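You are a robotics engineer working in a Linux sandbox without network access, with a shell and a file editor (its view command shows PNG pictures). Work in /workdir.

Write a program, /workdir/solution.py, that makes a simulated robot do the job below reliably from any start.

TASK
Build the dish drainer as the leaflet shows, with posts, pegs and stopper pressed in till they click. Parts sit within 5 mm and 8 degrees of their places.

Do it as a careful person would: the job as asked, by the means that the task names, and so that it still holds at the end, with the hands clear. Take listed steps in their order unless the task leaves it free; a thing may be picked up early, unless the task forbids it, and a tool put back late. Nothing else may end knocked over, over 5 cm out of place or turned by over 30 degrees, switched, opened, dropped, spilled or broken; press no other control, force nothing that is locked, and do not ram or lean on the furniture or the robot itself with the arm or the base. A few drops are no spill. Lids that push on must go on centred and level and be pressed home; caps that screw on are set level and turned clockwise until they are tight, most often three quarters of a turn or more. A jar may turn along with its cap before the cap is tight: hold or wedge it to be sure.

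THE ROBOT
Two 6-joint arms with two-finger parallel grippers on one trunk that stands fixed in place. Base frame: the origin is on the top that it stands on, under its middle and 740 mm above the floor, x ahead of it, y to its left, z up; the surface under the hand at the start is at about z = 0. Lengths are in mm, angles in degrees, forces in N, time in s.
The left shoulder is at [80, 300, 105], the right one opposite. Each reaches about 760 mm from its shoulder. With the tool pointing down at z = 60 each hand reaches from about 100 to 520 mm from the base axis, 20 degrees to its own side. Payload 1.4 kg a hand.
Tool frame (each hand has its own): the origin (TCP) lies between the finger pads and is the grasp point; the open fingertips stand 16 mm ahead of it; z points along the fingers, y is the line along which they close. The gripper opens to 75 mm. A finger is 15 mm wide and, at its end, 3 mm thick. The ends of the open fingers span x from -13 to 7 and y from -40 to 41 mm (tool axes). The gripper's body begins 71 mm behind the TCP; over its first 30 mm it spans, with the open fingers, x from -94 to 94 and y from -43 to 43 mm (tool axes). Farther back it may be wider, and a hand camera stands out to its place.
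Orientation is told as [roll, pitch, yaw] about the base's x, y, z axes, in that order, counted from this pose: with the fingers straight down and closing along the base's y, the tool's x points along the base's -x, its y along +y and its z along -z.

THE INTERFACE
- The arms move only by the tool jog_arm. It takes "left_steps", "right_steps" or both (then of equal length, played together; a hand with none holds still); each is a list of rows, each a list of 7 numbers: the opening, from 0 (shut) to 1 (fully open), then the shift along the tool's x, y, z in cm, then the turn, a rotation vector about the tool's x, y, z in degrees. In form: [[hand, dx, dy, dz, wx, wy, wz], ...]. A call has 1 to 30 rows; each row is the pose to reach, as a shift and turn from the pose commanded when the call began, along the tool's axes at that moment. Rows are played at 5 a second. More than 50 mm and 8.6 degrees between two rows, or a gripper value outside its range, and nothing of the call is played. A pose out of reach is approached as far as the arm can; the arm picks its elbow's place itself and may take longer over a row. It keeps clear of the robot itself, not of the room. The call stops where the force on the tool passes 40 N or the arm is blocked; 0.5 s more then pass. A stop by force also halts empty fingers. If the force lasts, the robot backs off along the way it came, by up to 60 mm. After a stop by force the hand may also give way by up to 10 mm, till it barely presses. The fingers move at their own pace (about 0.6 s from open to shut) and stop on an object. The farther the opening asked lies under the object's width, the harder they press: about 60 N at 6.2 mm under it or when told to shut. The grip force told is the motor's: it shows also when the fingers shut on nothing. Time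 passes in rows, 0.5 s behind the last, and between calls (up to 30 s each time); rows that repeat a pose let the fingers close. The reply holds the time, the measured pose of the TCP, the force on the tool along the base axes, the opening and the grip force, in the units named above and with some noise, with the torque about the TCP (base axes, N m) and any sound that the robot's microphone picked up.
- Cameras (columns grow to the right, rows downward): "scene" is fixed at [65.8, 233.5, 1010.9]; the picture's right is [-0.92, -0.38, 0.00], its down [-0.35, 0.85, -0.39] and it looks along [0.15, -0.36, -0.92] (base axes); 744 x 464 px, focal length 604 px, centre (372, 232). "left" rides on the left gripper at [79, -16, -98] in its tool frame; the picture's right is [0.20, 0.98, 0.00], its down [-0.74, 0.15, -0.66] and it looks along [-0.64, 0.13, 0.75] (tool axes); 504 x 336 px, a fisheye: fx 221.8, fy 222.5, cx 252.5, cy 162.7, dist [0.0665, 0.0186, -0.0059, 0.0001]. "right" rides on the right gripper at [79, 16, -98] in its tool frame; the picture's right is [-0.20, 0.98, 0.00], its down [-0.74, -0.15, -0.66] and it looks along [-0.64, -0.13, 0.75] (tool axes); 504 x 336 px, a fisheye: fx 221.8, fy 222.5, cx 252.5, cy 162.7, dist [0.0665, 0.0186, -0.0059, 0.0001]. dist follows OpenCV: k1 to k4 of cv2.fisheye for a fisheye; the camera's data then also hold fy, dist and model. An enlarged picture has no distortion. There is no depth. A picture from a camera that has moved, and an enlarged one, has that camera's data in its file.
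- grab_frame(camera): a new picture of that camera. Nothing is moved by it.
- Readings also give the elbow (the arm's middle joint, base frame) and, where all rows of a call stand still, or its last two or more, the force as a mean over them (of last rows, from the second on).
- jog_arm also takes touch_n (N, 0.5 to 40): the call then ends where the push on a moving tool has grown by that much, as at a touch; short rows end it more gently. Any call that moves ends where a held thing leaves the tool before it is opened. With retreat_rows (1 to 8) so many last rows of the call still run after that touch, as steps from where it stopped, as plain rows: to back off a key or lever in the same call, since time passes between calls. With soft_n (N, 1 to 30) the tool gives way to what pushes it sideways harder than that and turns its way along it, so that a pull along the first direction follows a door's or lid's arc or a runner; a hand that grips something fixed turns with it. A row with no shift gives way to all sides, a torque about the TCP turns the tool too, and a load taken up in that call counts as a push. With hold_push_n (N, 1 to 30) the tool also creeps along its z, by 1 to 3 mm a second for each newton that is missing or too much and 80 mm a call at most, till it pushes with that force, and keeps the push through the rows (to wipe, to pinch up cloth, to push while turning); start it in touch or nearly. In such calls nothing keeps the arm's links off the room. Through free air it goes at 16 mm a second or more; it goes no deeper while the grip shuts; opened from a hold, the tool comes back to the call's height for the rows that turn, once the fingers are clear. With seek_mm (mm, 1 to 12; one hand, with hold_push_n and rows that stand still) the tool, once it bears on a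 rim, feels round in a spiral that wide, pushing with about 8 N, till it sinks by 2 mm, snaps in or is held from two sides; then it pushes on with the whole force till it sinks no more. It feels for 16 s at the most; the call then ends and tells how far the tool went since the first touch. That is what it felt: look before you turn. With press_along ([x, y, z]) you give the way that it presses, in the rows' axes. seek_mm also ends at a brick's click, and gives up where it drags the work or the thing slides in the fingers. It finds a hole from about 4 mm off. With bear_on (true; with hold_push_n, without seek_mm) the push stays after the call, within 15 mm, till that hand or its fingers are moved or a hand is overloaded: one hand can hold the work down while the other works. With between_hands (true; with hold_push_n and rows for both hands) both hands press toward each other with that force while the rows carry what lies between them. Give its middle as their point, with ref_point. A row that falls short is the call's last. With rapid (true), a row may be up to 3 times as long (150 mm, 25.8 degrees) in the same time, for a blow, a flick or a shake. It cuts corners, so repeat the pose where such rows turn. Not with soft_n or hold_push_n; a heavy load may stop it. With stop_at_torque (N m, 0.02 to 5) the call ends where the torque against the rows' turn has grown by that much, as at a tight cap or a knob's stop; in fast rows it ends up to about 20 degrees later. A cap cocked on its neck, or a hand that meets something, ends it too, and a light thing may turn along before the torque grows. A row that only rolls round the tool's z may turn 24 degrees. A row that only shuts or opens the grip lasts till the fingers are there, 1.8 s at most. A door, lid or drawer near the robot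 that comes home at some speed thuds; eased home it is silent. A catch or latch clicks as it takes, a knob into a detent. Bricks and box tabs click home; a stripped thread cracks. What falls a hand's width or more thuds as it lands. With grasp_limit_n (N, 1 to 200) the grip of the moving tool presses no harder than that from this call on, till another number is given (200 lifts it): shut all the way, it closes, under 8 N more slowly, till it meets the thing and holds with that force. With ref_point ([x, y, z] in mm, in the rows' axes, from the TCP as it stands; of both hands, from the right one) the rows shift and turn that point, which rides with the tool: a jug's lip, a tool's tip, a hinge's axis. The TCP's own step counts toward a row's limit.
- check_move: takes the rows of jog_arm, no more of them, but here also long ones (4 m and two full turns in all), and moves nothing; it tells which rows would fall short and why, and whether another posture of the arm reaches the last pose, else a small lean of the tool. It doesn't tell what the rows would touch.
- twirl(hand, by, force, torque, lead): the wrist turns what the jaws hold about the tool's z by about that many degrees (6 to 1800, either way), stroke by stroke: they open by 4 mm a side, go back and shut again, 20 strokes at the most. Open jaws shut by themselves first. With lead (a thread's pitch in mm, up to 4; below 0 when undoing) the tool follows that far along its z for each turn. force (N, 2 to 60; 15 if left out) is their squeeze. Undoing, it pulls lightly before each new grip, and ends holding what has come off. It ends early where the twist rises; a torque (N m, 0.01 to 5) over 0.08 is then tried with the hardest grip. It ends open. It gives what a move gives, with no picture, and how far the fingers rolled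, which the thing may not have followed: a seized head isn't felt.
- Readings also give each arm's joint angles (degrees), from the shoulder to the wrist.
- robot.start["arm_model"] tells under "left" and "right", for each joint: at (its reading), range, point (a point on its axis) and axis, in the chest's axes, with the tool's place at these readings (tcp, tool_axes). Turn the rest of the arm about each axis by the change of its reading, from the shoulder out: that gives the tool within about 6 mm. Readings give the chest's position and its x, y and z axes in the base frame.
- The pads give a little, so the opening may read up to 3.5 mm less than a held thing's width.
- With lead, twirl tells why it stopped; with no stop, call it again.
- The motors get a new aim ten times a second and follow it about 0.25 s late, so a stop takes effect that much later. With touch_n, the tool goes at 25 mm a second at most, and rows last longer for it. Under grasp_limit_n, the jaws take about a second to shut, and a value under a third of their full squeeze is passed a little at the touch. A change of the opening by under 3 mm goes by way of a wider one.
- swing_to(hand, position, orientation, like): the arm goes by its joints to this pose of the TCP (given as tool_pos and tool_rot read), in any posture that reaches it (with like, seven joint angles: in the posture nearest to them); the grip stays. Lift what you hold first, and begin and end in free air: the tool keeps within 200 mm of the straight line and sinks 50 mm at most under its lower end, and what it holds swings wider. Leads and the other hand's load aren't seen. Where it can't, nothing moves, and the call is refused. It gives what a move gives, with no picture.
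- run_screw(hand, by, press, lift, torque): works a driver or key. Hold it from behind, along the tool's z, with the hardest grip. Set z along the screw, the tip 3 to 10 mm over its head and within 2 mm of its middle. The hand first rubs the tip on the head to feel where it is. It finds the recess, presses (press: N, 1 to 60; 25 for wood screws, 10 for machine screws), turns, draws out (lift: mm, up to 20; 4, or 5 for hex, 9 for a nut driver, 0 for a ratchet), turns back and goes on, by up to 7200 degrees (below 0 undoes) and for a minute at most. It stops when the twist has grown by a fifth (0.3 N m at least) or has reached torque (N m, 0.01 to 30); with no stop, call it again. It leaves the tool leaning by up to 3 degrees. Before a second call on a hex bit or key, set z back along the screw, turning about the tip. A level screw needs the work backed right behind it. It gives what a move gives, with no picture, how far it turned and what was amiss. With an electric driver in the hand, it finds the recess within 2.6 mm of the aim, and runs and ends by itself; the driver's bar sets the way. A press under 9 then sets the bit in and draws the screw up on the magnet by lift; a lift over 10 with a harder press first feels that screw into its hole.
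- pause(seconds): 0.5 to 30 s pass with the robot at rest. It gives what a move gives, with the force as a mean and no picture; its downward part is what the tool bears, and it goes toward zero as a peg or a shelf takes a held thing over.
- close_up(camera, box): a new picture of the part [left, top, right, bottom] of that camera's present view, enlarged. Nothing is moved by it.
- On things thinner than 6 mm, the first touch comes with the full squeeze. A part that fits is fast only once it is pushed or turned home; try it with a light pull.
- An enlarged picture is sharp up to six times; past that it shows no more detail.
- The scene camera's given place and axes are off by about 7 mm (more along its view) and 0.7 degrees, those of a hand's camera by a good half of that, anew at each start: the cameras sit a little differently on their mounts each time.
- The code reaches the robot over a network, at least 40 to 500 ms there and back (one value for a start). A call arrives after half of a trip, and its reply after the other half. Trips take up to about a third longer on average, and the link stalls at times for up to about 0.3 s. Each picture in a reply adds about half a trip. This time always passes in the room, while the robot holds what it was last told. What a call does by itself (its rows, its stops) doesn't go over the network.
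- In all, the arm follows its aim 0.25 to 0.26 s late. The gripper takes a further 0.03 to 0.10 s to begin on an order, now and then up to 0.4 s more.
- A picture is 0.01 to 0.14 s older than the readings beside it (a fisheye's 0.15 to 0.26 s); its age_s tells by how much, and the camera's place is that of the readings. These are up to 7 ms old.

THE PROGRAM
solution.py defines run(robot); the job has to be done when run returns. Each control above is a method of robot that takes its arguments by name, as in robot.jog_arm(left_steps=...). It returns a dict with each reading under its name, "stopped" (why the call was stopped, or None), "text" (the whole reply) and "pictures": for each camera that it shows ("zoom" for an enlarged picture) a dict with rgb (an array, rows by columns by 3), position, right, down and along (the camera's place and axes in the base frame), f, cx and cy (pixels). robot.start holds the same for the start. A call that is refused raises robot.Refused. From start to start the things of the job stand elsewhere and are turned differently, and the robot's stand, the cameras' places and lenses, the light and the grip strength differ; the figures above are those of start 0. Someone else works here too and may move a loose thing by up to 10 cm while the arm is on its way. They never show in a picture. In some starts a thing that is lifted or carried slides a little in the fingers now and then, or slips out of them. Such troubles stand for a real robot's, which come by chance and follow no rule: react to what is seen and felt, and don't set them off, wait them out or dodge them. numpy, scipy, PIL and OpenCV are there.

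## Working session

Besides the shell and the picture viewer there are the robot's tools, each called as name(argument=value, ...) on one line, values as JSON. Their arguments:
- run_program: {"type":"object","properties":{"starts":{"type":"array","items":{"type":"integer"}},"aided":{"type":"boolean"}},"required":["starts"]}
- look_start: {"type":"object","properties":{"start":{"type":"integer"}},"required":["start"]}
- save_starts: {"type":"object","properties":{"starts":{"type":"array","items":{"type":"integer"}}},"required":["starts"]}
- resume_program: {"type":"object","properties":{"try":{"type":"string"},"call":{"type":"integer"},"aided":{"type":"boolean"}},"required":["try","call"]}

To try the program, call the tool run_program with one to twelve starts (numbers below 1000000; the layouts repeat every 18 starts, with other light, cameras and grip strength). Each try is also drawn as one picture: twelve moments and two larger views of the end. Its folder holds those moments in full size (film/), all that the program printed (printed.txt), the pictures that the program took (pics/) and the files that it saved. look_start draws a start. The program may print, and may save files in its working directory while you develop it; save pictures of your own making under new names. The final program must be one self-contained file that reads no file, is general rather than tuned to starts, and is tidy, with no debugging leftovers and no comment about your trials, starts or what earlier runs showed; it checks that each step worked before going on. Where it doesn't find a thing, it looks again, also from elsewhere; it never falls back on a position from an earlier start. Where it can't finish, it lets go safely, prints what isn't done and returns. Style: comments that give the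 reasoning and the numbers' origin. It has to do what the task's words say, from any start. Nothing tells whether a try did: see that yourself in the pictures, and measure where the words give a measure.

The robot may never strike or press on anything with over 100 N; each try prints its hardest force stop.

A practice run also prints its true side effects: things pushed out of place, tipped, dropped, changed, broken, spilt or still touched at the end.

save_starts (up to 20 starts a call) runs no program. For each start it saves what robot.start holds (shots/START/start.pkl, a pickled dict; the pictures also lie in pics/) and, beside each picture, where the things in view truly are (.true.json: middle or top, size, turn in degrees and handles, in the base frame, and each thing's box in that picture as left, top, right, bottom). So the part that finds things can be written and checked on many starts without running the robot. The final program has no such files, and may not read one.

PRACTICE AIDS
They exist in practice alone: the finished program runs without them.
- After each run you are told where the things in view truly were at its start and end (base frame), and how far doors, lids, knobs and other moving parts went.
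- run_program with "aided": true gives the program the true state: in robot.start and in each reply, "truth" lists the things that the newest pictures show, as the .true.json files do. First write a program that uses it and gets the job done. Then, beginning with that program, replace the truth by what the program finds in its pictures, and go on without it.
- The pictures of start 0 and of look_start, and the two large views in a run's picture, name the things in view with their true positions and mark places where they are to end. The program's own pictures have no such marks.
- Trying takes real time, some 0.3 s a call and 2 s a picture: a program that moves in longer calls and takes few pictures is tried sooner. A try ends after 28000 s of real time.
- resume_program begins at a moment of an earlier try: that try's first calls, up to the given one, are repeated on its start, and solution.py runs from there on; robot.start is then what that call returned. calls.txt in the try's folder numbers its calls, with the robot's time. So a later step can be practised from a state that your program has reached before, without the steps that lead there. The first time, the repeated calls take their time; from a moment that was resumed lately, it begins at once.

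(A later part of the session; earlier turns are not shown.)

```bash
cd /workdir; cat src/j_job.py
```

```text
# ---------------------------------------------------------------- setting a part in

class Insertion:
    """Brings the part that a hand holds over its seat, aims by eye, and lowers it."""

    def __init__(self, job, hand, seat):
        self.job, self.hand, self.seat = job, hand, seat
        self.arm, self.part, self.tray = hand.arm, hand.arm.held, job.world.tray
        self.kind, self.depth = self.part.kind, DEPTH[self.part.kind]
        self.helper = None  # the other hand, once its camera watches too

    def at(self, height):
        """The tool's pose with the part that high above its seat."""
        return raised(self.tray.pose() @ self.seat, height) @ inv(self.part.relative())

    def misses(self):
        """Where each of the part's feet or holes is, seen from its place."""
        return apply(inv(self.tray.pose() @ self.seat) @ self.part.pose(), TIPS[self.kind]) - TIPS[self.kind]

    def height(self):
        return self.misses()[:, 2].max()

    def doubt(self):
        """By how many mm the sideways misses are unsure."""
        belief, tray, part = self.job.world.belief, self.tray, self.part
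        _, J = belief.slope(lambda x: inv(tray.pose(x)) @ part.pose(x), np.union1d(tray.own, part.unknowns()), belief.x)
        return max(math.sqrt(np.trace(moved_to(J @ belief.P @ J.T, pose(-tip))[:2, :2])) for tip in TIPS[self.kind])

    def watched(self):
        """The points for a second camera: a part's foot, or a rail's ends, the one far from its own camera first."""
        tips = apply(self.part.pose(), TIPS[self.kind])
        if self.kind not in RAILS:
            return [tips.mean(0)]
        return sorted(tips, key=lambda tip: -np.linalg.norm(tip - self.arm.camera.pose()[:3, 3]))

    def hover(self):
        hand = self.hand
        hand.grasp = hand.grasp.moved(inv(self.part.relative()))
        costs, turns = rate_putting(self.job.world, self.arm, self.part, self.seat, [hand.grasp], ease=3.0)
        log(' put cost', costs)  # dbg
        if not np.isfinite(costs[0]):
            raise Trouble('no room to set in the ' + self.kind)
        self.seat = self.seat @ turns[0]
        self.job.draw_near(hand, lambda: self.at(self.depth + HOVER), self.tray)

    def measure(self, shot, load=True, close=False):
        """Measures the tray and, with `load`, the held part."""
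        job, tray = self.job, self.tray
        pins = [post for post in job.world.all('post') if post.home and self.kind in RAILS]
        own = shot.arm is self.arm
        fit = job.observe(shot, tray, None if close else STRAYED, pins, 0.4 if own else 0.5)
        if own and fit.denies():
            tray.lose()
            raise Trouble('the tray has been moved')
        if load:
            job.observe(shot, self.part, in_hand(SLID, self.part) if own else None, least=0.4 if own else 0.55)
        show(job, shot)  # dbg

    def measure_above(self):
        """A rail's ends stick out from under the hand, so the scene camera's close-ups can show them."""
        scene = self.job.look('scene')
        for point in self.watched():
            if scene.shows(point + ring(14, 0, 8)).mean() > 0.6:
                self.measure(self.job.zoom(scene, point, 60), close=True)
        log(' above', np.round(self.misses(), 1).tolist(), round(self.doubt(), 2))  # dbg

    def measure_aside(self):
        """One camera is unsure along its line of sight; the other hand's looks across that line."""
        job, other, point = self.job, self.job.other(self.hand), self.watched()[0]
        if self.helper:
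            shot = job.look(other.name)
        else:
            own = self.arm.camera.pose()[:3, 3]
            shot = job.view(point, 280.0, [other], own) or job.view(point, 420.0, [other], own)
        if shot:
            self.helper = other
            job.correct(shot)
            if self.kind in RAILS:
                self.measure(shot)
            self.measure(job.zoom(shot, point, 55), close=True)
        log(' aside', np.round(self.misses(), 1).tolist(), round(self.doubt(), 2), bool(shot))  # dbg

    def aim(self):
        """Comes down to just over the rim till the camera finds it well within the catch; tells whether it may go in."""
        for turn in range(4):
            # A rail's far end may hang lower than it seems and drag on its pin, so each try stays higher.
            clear = self.depth + 4 + (2 + 2 * turn) * (self.kind in RAILS)
            self.hand.approach(self.at(clear + HOVER - 4), self.at(clear))
            log(' aim ', np.round(self.misses(), 1).tolist())  # dbg
            # So near the dark hole, the part's own outline is misleading.
            self.measure(self.job.look(self.hand.name), load=False)
            log(' tips', np.round(self.misses(), 1).tolist(), round(self.doubt(), 2))  # dbg
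            miss = np.linalg.norm(self.misses()[:, :2], axis=1).max() / CATCH[self.kind]
            if miss < 0.6 + 0.1 * turn:
                break
        return miss < 2

    def press(self, feel):
        """Pushes a plug, a hoop or a cup in; tells whether it is home."""
        hand, clicks, plugged = self.hand, self.hand.clicks, self.kind in PLUGGED

        def home():
            return hand.clicks > clicks if plugged else self.height() < 4

        def on_rim():
            return not home() and self.height() > 9

        hand.push(5, 11)  # lightly at first: a hard push on the rim bends the wrist aside and drags the tray
        log(' pushed', np.round(self.misses(), 1).tolist(), hand.force(), home())  # dbg
        if feel and on_rim() and self.kind != 'cup':  # a cup would twist in the fingers
            hand.push(8, 10, seek_mm=5)
            log(' sought', np.round(self.misses(), 1).tolist(), hand.force(), home())  # dbg
        for _ in range(2):  # dbg
            if self.kind == 'cup' and not home():  # dbg
                if self.seat[1, 3] > 0: hand.push(4, 24, rub=6.0)  # dbg
                else: hand.push(6, 10, seek_mm=2)  # dbg
                log(' rubbed' if self.seat[1, 3] > 0 else ' sought', np.round(self.misses(), 1).tolist(), hand.force(), home())  # dbg
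        for force in (20, 28, 30) if plugged else (8, 12):
            if not home() and not on_rim():
                hand.push(force, 5)
        return home()

    def thread(self):
        """Lowers a rail onto its two pins; tells whether both went in.

        An end that rests on its pin makes too little force to be felt, so the cameras check.
        """
        self.hand.sink(self.misses()[:, 2].mean() - (self.depth - 12))
        self.arm.set_slack([0.3, 0.3, 0.3, 1.2, 1.2, 1.0])
        self.measure(self.job.look(self.hand.name))
        self.measure_above()
        if self.helper:
            self.measure(self.job.look(self.helper.name))
        misses = self.misses()
        log(' half', np.round(misses, 1).tolist(), self.hand.force())  # dbg
        self.arm.set_slack(Arm.SLACK)
        entered = misses[:, 2].max() < self.depth - 6 and np.abs(misses[:, :2]).max() < 5
        if entered and misses[:, 2].min() > EARLY[self.kind] + 1:
            self.hand.sink(misses[:, 2].min() - EARLY[self.kind])
        return entered

    def release(self):
        job, hand, part = self.job, self.hand, self.part
        back = hand.grasp.moved(inv(part.relative())).back
        hand.let_go()
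        part.put(self.tray, self.seat, CLICKED if self.kind in PLUGGED else IN_HOLE[self.kind])
        part.home = True
        if self.kind not in RAILS:
            hand.anchor()
        hand.line(self.arm.pose() @ pose((0, 0, -back)), rest=0 if self.kind in PLUGGED else 4)
        self.tray.loosen(NUDGED)
        if self.kind not in PLUGGED:  # a click is proof enough
            shot = job.look(hand.name)
            job.observe(shot, self.tray, STRAYED, least=0.4)
            job.verify(shot, part)
            show(job, shot)  # dbg

    def run(self):
        hand, part = self.hand, self.part
        self.hover()
        for attempt in range(4):
            self.tray.loosen(NUDGED)
            part.loosen(in_hand(0.3 * GRIPPED, part))
            self.measure(self.job.look(hand.name))
            log(' tips', np.round(self.misses(), 1).tolist(), round(self.doubt(), 2))  # dbg
            if self.kind in RAILS:
                self.measure_above()
            if attempt or self.doubt() > max(0.6 * CATCH[self.kind], 0.95):
                self.measure_aside()
            shift, turn = gap(hand.grasp.G, inv(part.relative()))
            if shift > 8 or turn > 6:  # it has slid, so the hand needs another posture
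                self.hover()
                self.measure(self.job.look(hand.name), load=False)
            home = self.aim() and (self.thread() if self.kind in RAILS else self.press(feel=attempt > 0))
            log(' in', np.round(self.misses(), 1).tolist(), hand.force(), home)  # dbg
            if home:
                return self.release()
            hand.anchor()
            hand.line(raised(self.arm.pose(), self.depth + HOVER - min(self.misses()[:, 2].min(), self.depth - 6)))
        raise Trouble('the %s does not go in' % self.kind)


# ---------------------------------------------------------------- the job

class Job(Lookout):
    def loaded(self):
        return next((hand for hand in self.hands.values() if hand.arm.held), None)

    def verify(self, shot, part):
        if self.observe(shot, part, least=0.4).denies():
            part.lose()
            raise Trouble('the %s is not in its seat' % part.kind)

    def sight(self, hand, part):
        """Measures a part that stands in front of the hand, and what it stands in."""
        shot, board = self.look(hand.name), part.parent
        if isinstance(board, Arm):
            self.correct(shot)
            part.loosen(spread(2.5, 1.0))  # the two arms' errors don't cancel
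            self.observe(shot, part, spread(7, 4))
            show(self, shot)  # dbg
            return
        if board:
            board.loosen(NUDGED)
            if self.observe_loose(shot, board, 0.4).denies():
                board.lose()
                raise Trouble('the %s has been moved' % board.kind)
            fit = self.observe(shot, part)
        else:
            self.correct(shot, but=part)
            part.loosen(level(NUDGED, part.pose()))
            fit = self.observe_loose(shot, part)
        self.review(shot, [part, board], 300)
        show(self, shot)  # dbg
        if not fit.shows():
            part.lose()
        if self.missing():
            raise Trouble('not where it was: ' + ', '.join(t.kind for t in self.missing()))

    def take(self, plan):
        """Picks a part up, or takes it over from the other hand."""
        part, grasp, arm, back, at = plan.part, plan.grasp, plan.arm, plan.back, plan.at
        hand, giver, opening = self.hands[arm.name], self.loaded(), plan.opening(self.world)
        log('PLAN', part.kind, arm.name, round(plan.cost, 1), grasp.G[:3, 3], grasp.G[:3, 2], part.pose()[:3, 3], part.pose()[:3, 2], round(opening - grasp.width), 'HANDOVER' if giver else '')  # dbg
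        if giver:
            self.go(giver, plan.giving)
            shot = self.look(giver.name)
            self.correct(shot)
            self.observe(shot, part, in_hand(SLID, part), least=0.4)
            show(self, shot)  # dbg
        hand.fingers(opening)
        self.draw_near(hand, lambda: at(back), part)
        for _ in range(3):
            self.sight(hand, part)
            log(' pre', twist(arm.pose(), at(back)) * [1, 1, 1, 57, 57, 57])  # dbg
            shift, turn = gap(arm.pose(), at(back))
            if shift < 7 and turn < 3:
                break
            hand.line(at(back))
        for turn in range(3):
            hand.approach(at(back - 2), at(), 3.5)  # slowly, since the joints trail their aims unequally
            off = twist(arm.pose(), at())
            log(' at', off * [1, 1, 1, 57, 57, 57], hand.force())  # dbg
            if np.abs(off[:3] / [2.5 if part.kind in PLUGGED else 4.5, 1.8, 2.0]).max() < 1 + 0.3 * turn:
                break
        lift = lift_of(part)
        hand.fingers(0.0)
        off = twist(arm.pose(), at())
        log(' shut', arm.opening, off * [1, 1, 1, 57, 57, 57], hand.force())  # dbg
        if not max(grasp.width - 5, 0.6) < arm.opening < grasp.width + 3:  # the pads give by up to 3.5 mm
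            hand.fingers(max(opening, min(arm.opening + 8, 75)))
            hand.line(at(back), rest=0)
            if not giver:
                part.lose()
            raise Trouble('the fingers missed the ' + part.kind)
        # The pads centre and square what they grip; only a hoop can swing round its tube.
        held = nudged(np.eye(4), off * [1, 0, 1, part.kind == 'hoop', 1, 0]) @ inv(grasp.G)
        part.put(arm, held, 0.0)
        part.loosen(in_hand(GRIPPED + 0.15 * SLID * bool(giver or part.astray), part))
        arm.held, hand.grasp = part, grasp
        if giver:
            giver.let_go()
            giver.line(giver.arm.pose() @ pose((0, 0, -giver.grasp.back - 20)), rest=0)
        else:
            hand.line(raised(arm.pose(), lift), rest=0)

    def choose(self, kind, seat, tried):
        """A plan for one of the parts of that kind: a stray one first, else the first of a row."""
        world = self.world
        parts = [p for p in world.all(kind) if p.known and not p.home]
        loose = [p for p in parts if p.parent in (None, world.tray)]
        if world.occupant(world.tray, seat):  # it has to come out and be pressed in properly
            parts = loose = [world.occupant(world.tray, seat)]
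        rows = [([p], 0, 0.0) for p in parts if p not in loose]
        for group, handovers, ease in [(loose, 0, 0.0), (loose, 2, 0.0), *rows, (parts, 2, 0.0), (parts, 2, 3.0), (parts, 2, 7.0)]:
            plans = [plan_picking(world, p, seat, handovers, ease, tried) for p in group]
            if any(plans):
                plan = min(filter(None, plans), key=lambda option: option.cost)
                tried.append((plan.arm, plan.grasp))
                return plan
        raise DeadEnd('no way to take the ' + kind)

    def regrasp(self, seat, tried):
        """Stands the held part on the table or passes it from hand to hand, till it is held so that it can be set in."""
        stood = False
        for _ in range(4):
            hand = self.loaded()
            arm, part = hand.arm, hand.arm.held
            held = hand.grasp.moved(inv(part.relative()))
            if np.isfinite(rate_putting(self.world, arm, part, seat, [held], ease=3.0)[0][0]):
                return
            if not stood and self.set_down(standing=True):
                stood, plan = True, self.choose(part.kind, seat, tried)
            else:
                plan = plan_handover(self.world, arm, held, seat)
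            if plan is None:
                raise Trouble('no way to hand over the ' + part.kind)
            self.take(plan)

    def set_down(self, standing):
        """Leaves the held part on an empty piece of the table; tells whether there was a way to."""
        hand = self.loaded()
        arm, part = hand.arm, hand.arm.held
        if standing and part.kind not in STEADY or plan_unloading(self.world, arm, standing) is None:
            return False
        shot = self.look(hand.name)
        self.observe(shot, part, in_hand(SLID, part), least=0.4)
        T = plan_unloading(self.world, arm, standing)
        if T is None:
            return False
        log('SET DOWN', standing, T[:3, 3], T[:3, 2])  # dbg
        self.go(hand, angles(arm.base, raised(T, 50)))
        self.correct(self.look(hand.name))
        hand.approach(raised(T, 25), T)
        there, back = part.pose(), hand.grasp.moved(inv(part.relative())).back
        hand.let_go()
        if standing:
            part.put(None, flat(*there[:2, 3], yaw_of(there)), 4 * NUDGED)
        else:
            part.lose()
        hand.line(arm.pose() @ pose((0, 0, -back)), rest=0)
        return True

    def unload(self):
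        if self.loaded() and not (self.set_down(standing=True) or self.set_down(standing=False)):
            raise Trouble('no room to put down the ' + self.loaded().arm.held.kind)

    def mount(self, kind, seat):
        """Gets a part of that kind into that seat, and starts over from what it sees whenever a step fails."""
        tried, failures = [], 0  # failures counts those with the part in the hand
        for attempt in range(7):
            try:
                if attempt:
                    for hand in self.hands.values():
                        hand.withdraw()
                if failures >= 2:
                    self.unload()
                shot = self.look('scene')
                self.review(shot)
                show(self, shot)  # dbg
                if self.missing():
                    for hand in self.hands.values():
                        hand.rise(190)
                    self.look_round(self.overview())
                if self.loaded() and self.loaded().arm.held.kind != kind:
                    self.unload()
                    continue
                if self.world.done(seat) or not self.world.tray.known:
                    return
                if not self.loaded():
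                    self.take(self.choose(kind, seat, tried))
                self.regrasp(seat, tried)
                return Insertion(self, self.loaded(), seat).run()
            except Trouble as why:
                print('%s: %s' % (kind, why))
                log('TROUBLE', why); mark(self, 'trouble')  # dbg
                failures = failures + 1 if self.loaded() else 0
                if isinstance(why, DeadEnd):
                    return

    def inspect(self):
        """Looks from above whether the parts that sit loosely are still in their seats."""
        world = self.world
        shot = self.view(apply(world.tray.pose(), (0, 0, 50)), 340.0)
        if shot and self.observe_loose(shot, world.tray).shows():
            for part in world.standing_in(world.tray):
                if part.kind not in PLUGGED and self.observe(shot, part, least=0.4).denies():
                    part.lose()
            show(self, shot)  # dbg

    def open_seats(self):
        return [(kind, seat) for kind, seat in SEATS if not self.world.done(seat)]

    def build(self):
        """The leaflet's steps in their order; then once more for what the inspection finds amiss."""
        carriers = {'long rail': ['post'], 'short rail': ['post', 'long rail']}
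        for _ in range(2):
            for thing in self.world.things:
                thing.given_up &= thing is self.world.leaflet
            for kind, seat in self.open_seats():
                if self.world.tray.given_up:
                    raise Trouble('there is no tray')
                if not any(other in carriers.get(kind, []) for other, _ in self.open_seats()):
                    self.mount(kind, seat)
                    mark(self, 'done %d %s' % ([s is seat or gap(s, seat)[0] < 1 for _, s in SEATS].index(True), kind))  # dbg
            if self.world.tray.known:
                self.inspect()
            if not self.open_seats():
                break

    def finish(self):
        """Leaves the hands empty, drawn in and well above the work."""
        if self.loaded():
            self.loaded().withdraw()
            self.unload()
        for hand in self.hands.values():
            hand.rise(190)
        for hand in self.hands.values():
            self.park(hand, 10 * hand.arm.side)


def run(robot):
    job = Job(robot)
    for step in (job.survey, job.build, job.finish):
        try:
            step()
        except Trouble as why:
            print('Stopped:', why)
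    undone = [kind for kind, _ in job.open_seats()]
    print('Not mounted: ' + ', '.join(undone) if undone else 'The dish drainer is built.')
```

```bash
cd /workdir; cat src/h_hand.py src/i_look.py
```

```text
# ---------------------------------------------------------------- moving a hand

class Trouble(Exception):
    """A step didn't work; the text says why."""


class DeadEnd(Trouble):
    """Trying again would end in the same way."""


class Hand:
    """Drives one arm to true poses, making up for its errors and for the friction in its joints."""

    RUN_UP = np.radians([0.5, 0.35, 0.5, 0.8, 0.9, 1.2])  # more than each joint's friction and play

    def __init__(self, robot, world, name):
        self.robot, self.world, self.name, self.arm = robot, world, name, world.arms[name]
        self.command = self.arm.read   # rows count from the commanded pose, so it is kept track of
        self.grip, self.grasp = 75.0, None
        # A joint comes to rest short of its command by bias + way * band; both are learnt on the way.
        self.way, self.bias = np.zeros(6), np.zeros(6)
        self.band = np.radians([0.12, 0.2, 0.25, 0.4, 0.38, 0.6])
        self.reply, self.clicks = robot.start, 0

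    def call(self, control, **args):
        try:
            self.reply = getattr(self.robot, control)(**args)
        except self.robot.Refused as why:
            raise Trouble(str(why)) from why
        self.world.absorb(self.reply)
        self.clicks += 'snap' in self.reply['text'] or 'click' in self.reply['text']
        return self.reply

    def force(self):
        return np.array(self.reply[self.name + '_ft_force'])

    def play(self, poses, **options):
        """Plays commanded poses as rows; returns why the robot stopped, or None."""
        for k in range(0, len(poses), 30):
            steps = [inv(self.command) @ T for T in poses[k:k + 30]]
            rows = [[self.grip / 75, *(D[:3, 3] / 10), *np.degrees(rotvec(D))] for D in steps]
            reply = self.call('jog_arm', **{self.name + '_steps': np.array(rows).tolist()}, **options)
            stopped = reply['stopped'] or ('out of reach' if 'out of reach' in reply['text'] else None)
            self.command = poses[k + len(steps) - 1]
            if stopped and not options:
                log('  STOP', brief(reply['text']))  # dbg
                self.anchor()
            self.check_load()
            if stopped:
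                return stopped
        return None

    def check_load(self):
        """Shut fingers that have lost their part close all the way."""
        part = self.arm.held
        if part and self.grip == 0 and self.arm.opening < self.grasp.width / 4:
            self.arm.held = None
            part.lose()
            raise Trouble('the %s slipped out of the fingers' % part.kind)

    def anchor(self):
        """After a push or a stop the commanded pose is unknown; a swing on the spot sets it anew."""
        T = self.arm.read
        try:
            self.call('swing_to', hand=self.name, position=T[:3, 3].tolist(),
                      orientation=Rotation.from_matrix(T[:3, :3] @ DOWN).as_euler('xyz', degrees=True).tolist(),
                      like=list(self.reply[self.name + '_joint angles']))
        except Trouble:  # refused; after a stop the command is the reading anyway
            log('  swing refused')  # dbg
            pass
        self.command = T

    def follow(self, path, rest=4):
        """Goes through true postures, one a row, and comes to rest at the last."""
        arm, poses, goals = self.arm, [], []
        last, moved = arm.true_angles(), np.zeros(6, bool)
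        for q in path:
            going = np.abs(q - last) > math.radians(0.03)
            self.way, last, moved = np.where(going, np.sign(q - last), self.way), np.where(going, q, last), moved | going
            goals.append(arm.reading_for(q, self.way))
            aim = goals[-1] + self.bias + self.way * self.band
            T = links(arm.base, aim)[6]
            before = poses[-1] if poses else self.command
            shift, turn = gap(before, T)
            n = int(max(shift / 45, turn / 8)) + 1  # a row may be 50 mm and 8.6 degrees
            poses += [blend(before, T, (k + 1) / n) for k in range(n)]
        if len(goals) > 2:
            arm.pass_through(goals[len(goals) // 2])
            arm.pass_through(goals[-1] - self.way * math.radians(0.3) * moved)
        stopped = self.play(poses + poses[-1:] * rest)
        if stopped:
            raise Trouble(stopped)
        lag = goals[-1] - arm.q
        if rest >= 4: log('   lag', np.degrees(lag), self.way * moved, 'band', np.degrees(self.band), 'bias', np.degrees(self.bias), self.force())  # dbg
        if rest >= 4 and np.abs(lag).max() > math.radians(2.5):  # friction makes for 1 degree at the most
            raise Trouble('something holds the %s arm back' % self.name)
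        if rest >= 4 and np.linalg.norm(self.force()) < 5:  # in touch, the lag tells nothing about friction
            surprise = np.clip(lag, -0.01, 0.01) * moved
            self.bias += 0.35 * surprise
            self.band = np.clip(self.band + 0.2 * self.way * surprise, 0.0005, 0.025)

    def straight(self, A, B, step):
        """True postures along the straight line from A to B, both included."""
        shift, turn = gap(A, B)
        n = int(max(shift, 3 * turn) / step) + 1
        path = angles(self.arm.base, np.array([blend(A, B, k / n) for k in range(n + 1)]))
        if leeway(self.arm.reading_for(path[1:])).min() < -3:
            raise Trouble('out of reach')
        return path

    def line(self, T, step=10.0, rest=4):
        self.follow(self.straight(self.arm.pose(), T, step)[1:], rest)

    def approach(self, A, B, step=8.0):
        """Goes to A and on to B. Friction holds a joint short of its aim, so each gets a run-up from a known side."""
        path = self.straight(A, B, min(step, 0.6 * gap(A, B)[0]))
        travel = path[-1] - path[0]
        way = np.where(travel < -0.25 * self.RUN_UP, -1, 1)
        path[:2] -= np.outer([1, 0.5], way * np.maximum(self.RUN_UP - way * travel, 0))
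        self.follow([*self.straight(self.arm.pose(), A, 12)[1:-1], path[0], *path])

    def rise(self, height):
        arm = self.arm
        more = height - arm.pose()[2, 3]
        if more > 0:
            self.follow(Room(self.world, arm).way_up(arm.true_angles(), more, max(self.grip, arm.opening)), rest=0)

    def withdraw(self):
        """Gets up and away from wherever a step has failed."""
        arm = self.arm
        self.anchor()
        try:
            if self.grip == 0 and not arm.held:
                self.fingers(min(arm.opening + 10, 75))
            if arm.pose()[2, 3] < (180 if arm.held else 140):
                self.line(raised(arm.pose(), 35) if arm.held else arm.pose() @ pose((0, 0, -35)), rest=0)
        except Trouble:  # the part is gone, or the arm is at a limit; it can still rise in some other way
            pass
        self.rise(210 if arm.held else 190)

    def travel(self, goal, rest=4):
        """Moves to the true posture `goal` round all that is in the way, more slowly where it is tight."""
        arm = self.arm
        legs = Room(self.world, arm).route(arm.true_angles(), goal, max(self.grip, arm.opening), arm.load())
        if legs is None:
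            raise Trouble('no free way for the %s arm' % self.name)
        path = []
        for q, gaps in legs:
            T = links(arm.base, q)[6]
            pace = np.clip(0.9 * np.array([gaps[max(k - 6, 0):k + 8].min() for k in range(len(q))]), 10, 36)
            rows = [max(d / v, a / 7, 60 * np.abs(b).max() / 8)
                    for (d, a), v, b in zip(map(gap, T, T[1:]), pace, np.diff(q, axis=0))]
            clock = np.r_[0, np.cumsum(rows)]
            ticks = np.linspace(0, clock[-1], int(clock[-1]) + 2)[1:]
            path += list(np.stack([np.interp(ticks, clock, q[:, j]) for j in range(6)], 1))
            path += path[-1:] * (2 if gaps[-1] < FAR else 0)  # the arm trails its command and would cut the corner
        self.follow(path, rest)

    def downward(self, give=0.0):
        """The true way down, in the axes of the rows; `give` slants it by that share of the wrist's lean."""
        arm = self.arm
        lever = links(arm.base, arm.true_angles())[3][:3, 3] - arm.pose()[:3, 3]
        step = 12 * unit(lever * [give, give, -1] if give else [0, 0, -1])
        lower = arm.reading_for(angles(arm.base, pose(step) @ arm.pose()), arm.way)
        return unit(self.command[:3, :3].T @ (links(arm.base, lower)[6] - arm.read)[:3, 3])

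    def sink(self, depth):
        """Goes straight down, or till it touches. It leaves the sideways aim alone, so that no joint has to turn back."""
        down = self.downward()
        poses = [self.command @ pose(d * down) for d in np.linspace(0, depth, int(abs(depth) / 4) + 2)[1:]]
        if self.play(poses + poses[-1:] * 3, touch_n=12):  # well over what the joints' friction feigns
            self.anchor()

    def push(self, force, rows, rub=0.0, **options):
        """Presses down with that force. Under a hard push a leaning wrist yields outward, which would drag the tray."""
        along = self.downward(0.5 if force > 15 else 0.0)
        poses = [pose(rub * min(k / rows + 0.3, 1) * (k < rows - 3) * rz(45 * k)[0]) @ self.command for k in range(rows)]
        self.play(poses, hold_push_n=force, press_along=along.tolist(), **options)

    def fingers(self, opening):
        self.grip = opening
        self.play([self.command] * 2)

    def let_go(self):
        self.arm.held = None
        self.fingers(self.grasp.opening)


# ---------------------------------------------------------------- looking

NUDGED = spread((1.5, 1.5, 0.1), (0.05, 0.05, 0.5))  # how far a thing shifts as it is worked on
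STRAYED = spread((7, 7, 2), (0.5, 0.5, 4))           # how far round its place a picture is searched
GRIPPED = spread((0.9, 0.4, 1.1), (2.0, 0.6, 0.6))   # a part in the fingers, in the tool's axes
SLID = spread((4, 1, 5), (3, 8, 2))                  # the same, if it has slid


def in_hand(cov, part):
    """A covariance along the tool's axes, for the part that the tool holds. The pads keep a rail from rolling."""
    firm = np.diag([1, 1, 1, 0.25 if part.kind in RAILS else 1, 1, 1])
    return moved_to(firm @ cov @ firm, inv(part.relative()))


class Lookout:
    """Takes pictures, moves the hands' cameras to good views, and keeps the belief up to date."""

    def __init__(self, robot):
        self.robot, self.world = robot, World(robot.start)
        self.hands = {name: Hand(robot, self.world, name) for name in BASES}
        self.views = 0  # seeds the choice of views, so that a second look comes from elsewhere

    def other(self, hand):
        return next(h for h in self.hands.values() if h is not hand)

    def park(self, hand, heading=None, way=None):
        """Draws a hand in, clear of the other arm and of the `way` that one is about to go."""
        postures = self.world.other(hand.arm).true_angles()[None] if way is None else way
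        try:
            hand.travel(parking(self.world, hand.arm, heading, postures), rest=0)
        except Trouble:  # it stays where it is, and the other arm's routes go round it
            log(' park failed', sys.exc_info()[1])  # dbg
            pass

    def go(self, hand, q):
        """Travels to a posture. The other arm steps out of the way, unless it holds something."""
        arm, other = hand.arm, self.other(hand)
        way = np.linspace(arm.true_angles(), q, 5)
        if not other.arm.held and arm_gap(other.arm, other.arm.true_angles()[None], arm, way)[0] < 70:
            self.park(other, way=way)
        hand.travel(q)

    def draw_near(self, hand, goal, thing):
        """Travels to the tool pose goal() by that thing; if that is tight for what is known, with a look from above first."""
        arm = hand.arm
        q = angles(arm.base, goal())
        doubt = self.world.doubt(arm, q, thing)
        room, opening = Room(self.world, arm, other_arm=False), max(hand.grip, arm.opening)
        log(' near', round(doubt, 1), round(room.gaps(q[None], opening, arm.load()).min(), 1))  # dbg
        if room.gaps(q[None], opening, arm.load()).min() < 4 * doubt - 3:
            self.go(hand, room.way_up(q, 45, opening)[-1])
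            self.correct(self.look(hand.name))
        self.go(hand, angles(arm.base, goal()))

    def look(self, camera):
        pic = self.robot.grab_frame(camera=camera)['pictures'][camera]
        arm = self.world.arms.get(camera)
        if arm:  # the arm may have crept on since its last reading
            arm.absorb(View.placed(pic) @ inv(arm.camera.local))
        shot = Shot(self.world, camera, pic)
        keep(self, shot, pic)  # dbg
        return shot

    def zoom(self, shot, point, size):
        """A close-up of a picture just taken, which shows `size` mm round that point."""
        half = max(size * shot.view.f[0] / np.linalg.norm(point - shot.pose()[:3, 3]), 35)
        middle = np.clip(shot.pixels(point), half, [shot.view.w - half, shot.view.h - half])
        box = [int(v) for v in np.r_[middle - half, middle + half]]
        pic = self.robot.close_up(camera=shot.name, box=box)['pictures']['zoom']
        close = Shot(self.world, shot.name, pic, shot)
        keep(self, close, pic)  # dbg
        return close

    def view(self, point, distance=380.0, hands=None, unlike=None):
        """A picture of that point from whichever free hand gets the better view; None if neither gets there."""
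        self.views += 1
        options = [(vantage(self.world, hand.arm, point, self.views, distance, unlike), hand)
                   for hand in hands or self.hands.values() if not hand.arm.held]
        for _, q, hand in sorted([(*found, hand) for found, hand in options if found], key=lambda option: option[0]):
            try:
                self.go(hand, q)
                if hand.grip < 75:  # out of the picture's middle
                    hand.fingers(75.0)
                return self.look(hand.name)
            except Trouble:
                log(' view failed', sys.exc_info()[1])  # dbg
                continue
        return None

    def observe(self, shot, thing, wider=None, along=(), least=0.45):
        """Corrects the belief by the thing's edges; `wider` is how far it may have strayed meanwhile."""
        world = self.world
        fit = world.match(shot, thing, along=along)
        if wider is not None and (fit.share < 0.75 or thing.kind in RAILS):
            other = world.match(shot, thing, wider, along)
            # A rail that has shifted lengthwise still matches in all but its ends.
            needed = 0.05 if thing.kind in RAILS else 0.12
            if other.share > max(fit.share + needed, least) and other.count > max(fit.count + 3, 14) and other.surprise < 20:
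                log('  WIDER', thing.kind, round(fit.share, 2), fit.count)  # dbg
                thing.loosen(wider)
                fit = other
        before = inv(shot.pose()) @ thing.pose()  # dbg
        if fit.shows(least):
            world.accept(shot, thing, fit)
        log('  see', shot.name, thing.kind, round(fit.share, 2), fit.count, twist(before, fit.T) * [1, 1, 1, 57, 57, 57], thing.pose()[:3, 3], fit.shows(least))  # dbg
        return fit

    def observe_loose(self, shot, thing, least=0.45):
        """The same for a thing on the table, with what stands in it."""
        return self.observe(shot, thing, level(STRAYED, thing.pose()), self.world.standing_in(thing), least)

    def in_sight(self, shot, thing):
        corners = np.vstack(thing.shape.pieces)
        return shot.shows(apply(thing.pose(), np.vstack([corners, (corners + corners.mean(0)) / 2]))).mean()

    def landmarks(self, shot, least):
        """The things on the table of which the picture should show that share."""
        return [t for t in self.world.loose() if t.known and t is not self.world.leaflet and self.in_sight(shot, t) > least]

    def correct(self, shot, but=None):
        """Corrects the camera's arm, and the things, by all that is in sight."""
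        for thing in self.landmarks(shot, 0.4):
            if thing is not but:
                self.observe(shot, thing, along=self.world.standing_in(thing), least=0.5)

    def review(self, shot, but=(), reach=2000.0):
        """Notices which of the things within reach of the camera have been moved."""
        for thing in self.landmarks(shot, 0.6):
            if thing not in but and gap(thing.pose(), shot.pose())[0] < reach:
                fit = self.world.match(shot, thing, along=self.world.standing_in(thing))
                if fit.share < 0.6: log('  review', shot.name, thing.kind, round(fit.share, 2), fit.total)  # dbg
                if fit.share < 0.45 and self.observe_loose(shot, thing, 0.6).denies():
                    log('  LOST', thing.kind)  # dbg
                    thing.lose()

    def missing(self):
        return [t for t in self.world.loose() if not t.known and not t.given_up]

    def take_stock(self, shot):
        """Corrects the known things by this picture, and looks for the others in it."""
        world, failed = self.world, set()
        self.correct(shot)
        find_jars(world, shot)
        for thing in self.missing():
            # The leaflet is found by the tray, and its pictures could pass for the smaller parts.
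            needs = {'leaflet': world.tray, 'stopper': world.leaflet, 'short rail': world.leaflet}.get(thing.kind)
            if thing.astray:
                search_stray(world, shot, thing)
            elif needs not in self.missing() and thing.kind not in failed and not search(world, shot, thing):
                failed.add(thing.kind)
        show(self, shot)  # dbg

    def overview(self, scene=None):
        """A scene picture of the whole table: the arms step aside twice."""
        for headings in ({'left': 40, 'right': 70}, {'right': -50, 'left': -10}):
            for name, heading in headings.items():
                self.park(self.hands[name], heading)
            shot = self.look('scene')
            scene = shot.fill_from(scene) if scene else shot
        return scene

    def least_seen(self, sought, doubt):
        """The middle of the piece of table where the sought thing most likely is, given what was seen of each."""
        world, x, y = self.world, GRID[..., 0], GRID[..., 1]
        free = (x > -40) & (x < 560) & (y > world.right_edge() + 10) & (y < min([jar[1] for jar in world.jars] + [380]))
        likely = 0.02 + (sought.last is not None and np.exp(-((GRID - sought.last[:2, 3]) ** 2).sum(-1) / 150 ** 2))
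        things = [] if sought.astray else world.known()  # a dropped part may lie on other things
        solids = FEET['left'] + FEET['right'] + MAST + [s for t in things for s in placed(t.kind, t.pose())]
        free[free] = solid_gaps(np.c_[GRID[free], np.full(free.sum(), 10.0), np.zeros(free.sum())], solids) > 5
        blurred = cv2.GaussianBlur(doubt * free * likely, (0, 0), 40 / CELL)
        return np.r_[GRID[np.unravel_index((blurred * free).argmax(), x.shape)], 10]

    def look_round(self, scene):
        """Takes stock in a scene picture, then looks from above at hints, or where least was seen, till nothing is missing."""
        world, doubt, shot = self.world, np.ones(GRID.shape[:2]), scene
        for turn in range(20):
            if shot:
                strays = [t for t in self.missing() if t.astray]
                self.take_stock(shot)
                close = 1.0 if shot is scene else np.linalg.norm(GRID - shot.pose()[:2, 3], axis=-1) < 330
                doubt *= 1 - (0.6 if strays else 0.9) * close * from_above(shot, unexplained(world, shot), 10)
            world.leaflet.given_up |= turn == 8  # it is then kept clear of wherever it could be
            if not self.missing():
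                return
            sought = max(self.missing(), key=lambda t: t.hint[0])
            if sought.hint[1] is not None and turn % 3 != 2:
                at, sought.hint = sought.hint[1], (0.0, None)
            else:
                at = self.least_seen(sought, doubt)
            log(' look at', at, [t.kind for t in self.missing()])  # dbg
            doubt *= 1 - 0.6 * (np.linalg.norm(GRID - at[:2], axis=-1) < 70)
            shot = self.view(at, 280.0 if sought.astray and sought.kind != 'long rail' else 380.0,
                             unlike=sought.shots[0].pose()[:3, 3] if sought.shots else None)
        lost = self.missing()
        for thing in lost:
            thing.given_up = True
        raise Trouble('not found: ' + ', '.join(t.kind for t in lost))

    def survey(self):
        world = self.world
        for name in BASES:
            world.calibrate(Shot(world, name, self.robot.start['pictures'][name]))
        scene = Shot(world, 'scene', self.robot.start['pictures']['scene'])
        find_jars(world, scene)
        find_wall(world, scene)
        for hand in self.hands.values():  # up, before anything is known of what stands round the hands
            hand.rise(190)
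        scene = self.overview(scene)
        find_jars(world, scene)
        find_wall(world, scene)
        self.look_round(scene)
        # Each arm's errors are learnt from a safe height before it goes down.
        for name, thing in (('left', world.holder), ('right', world.tray)):
            shot = self.view(thing.pose()[:3, 3] - [30, 0, 0], hands=[self.hands[name]])
            if shot:
                self.take_stock(shot)
```

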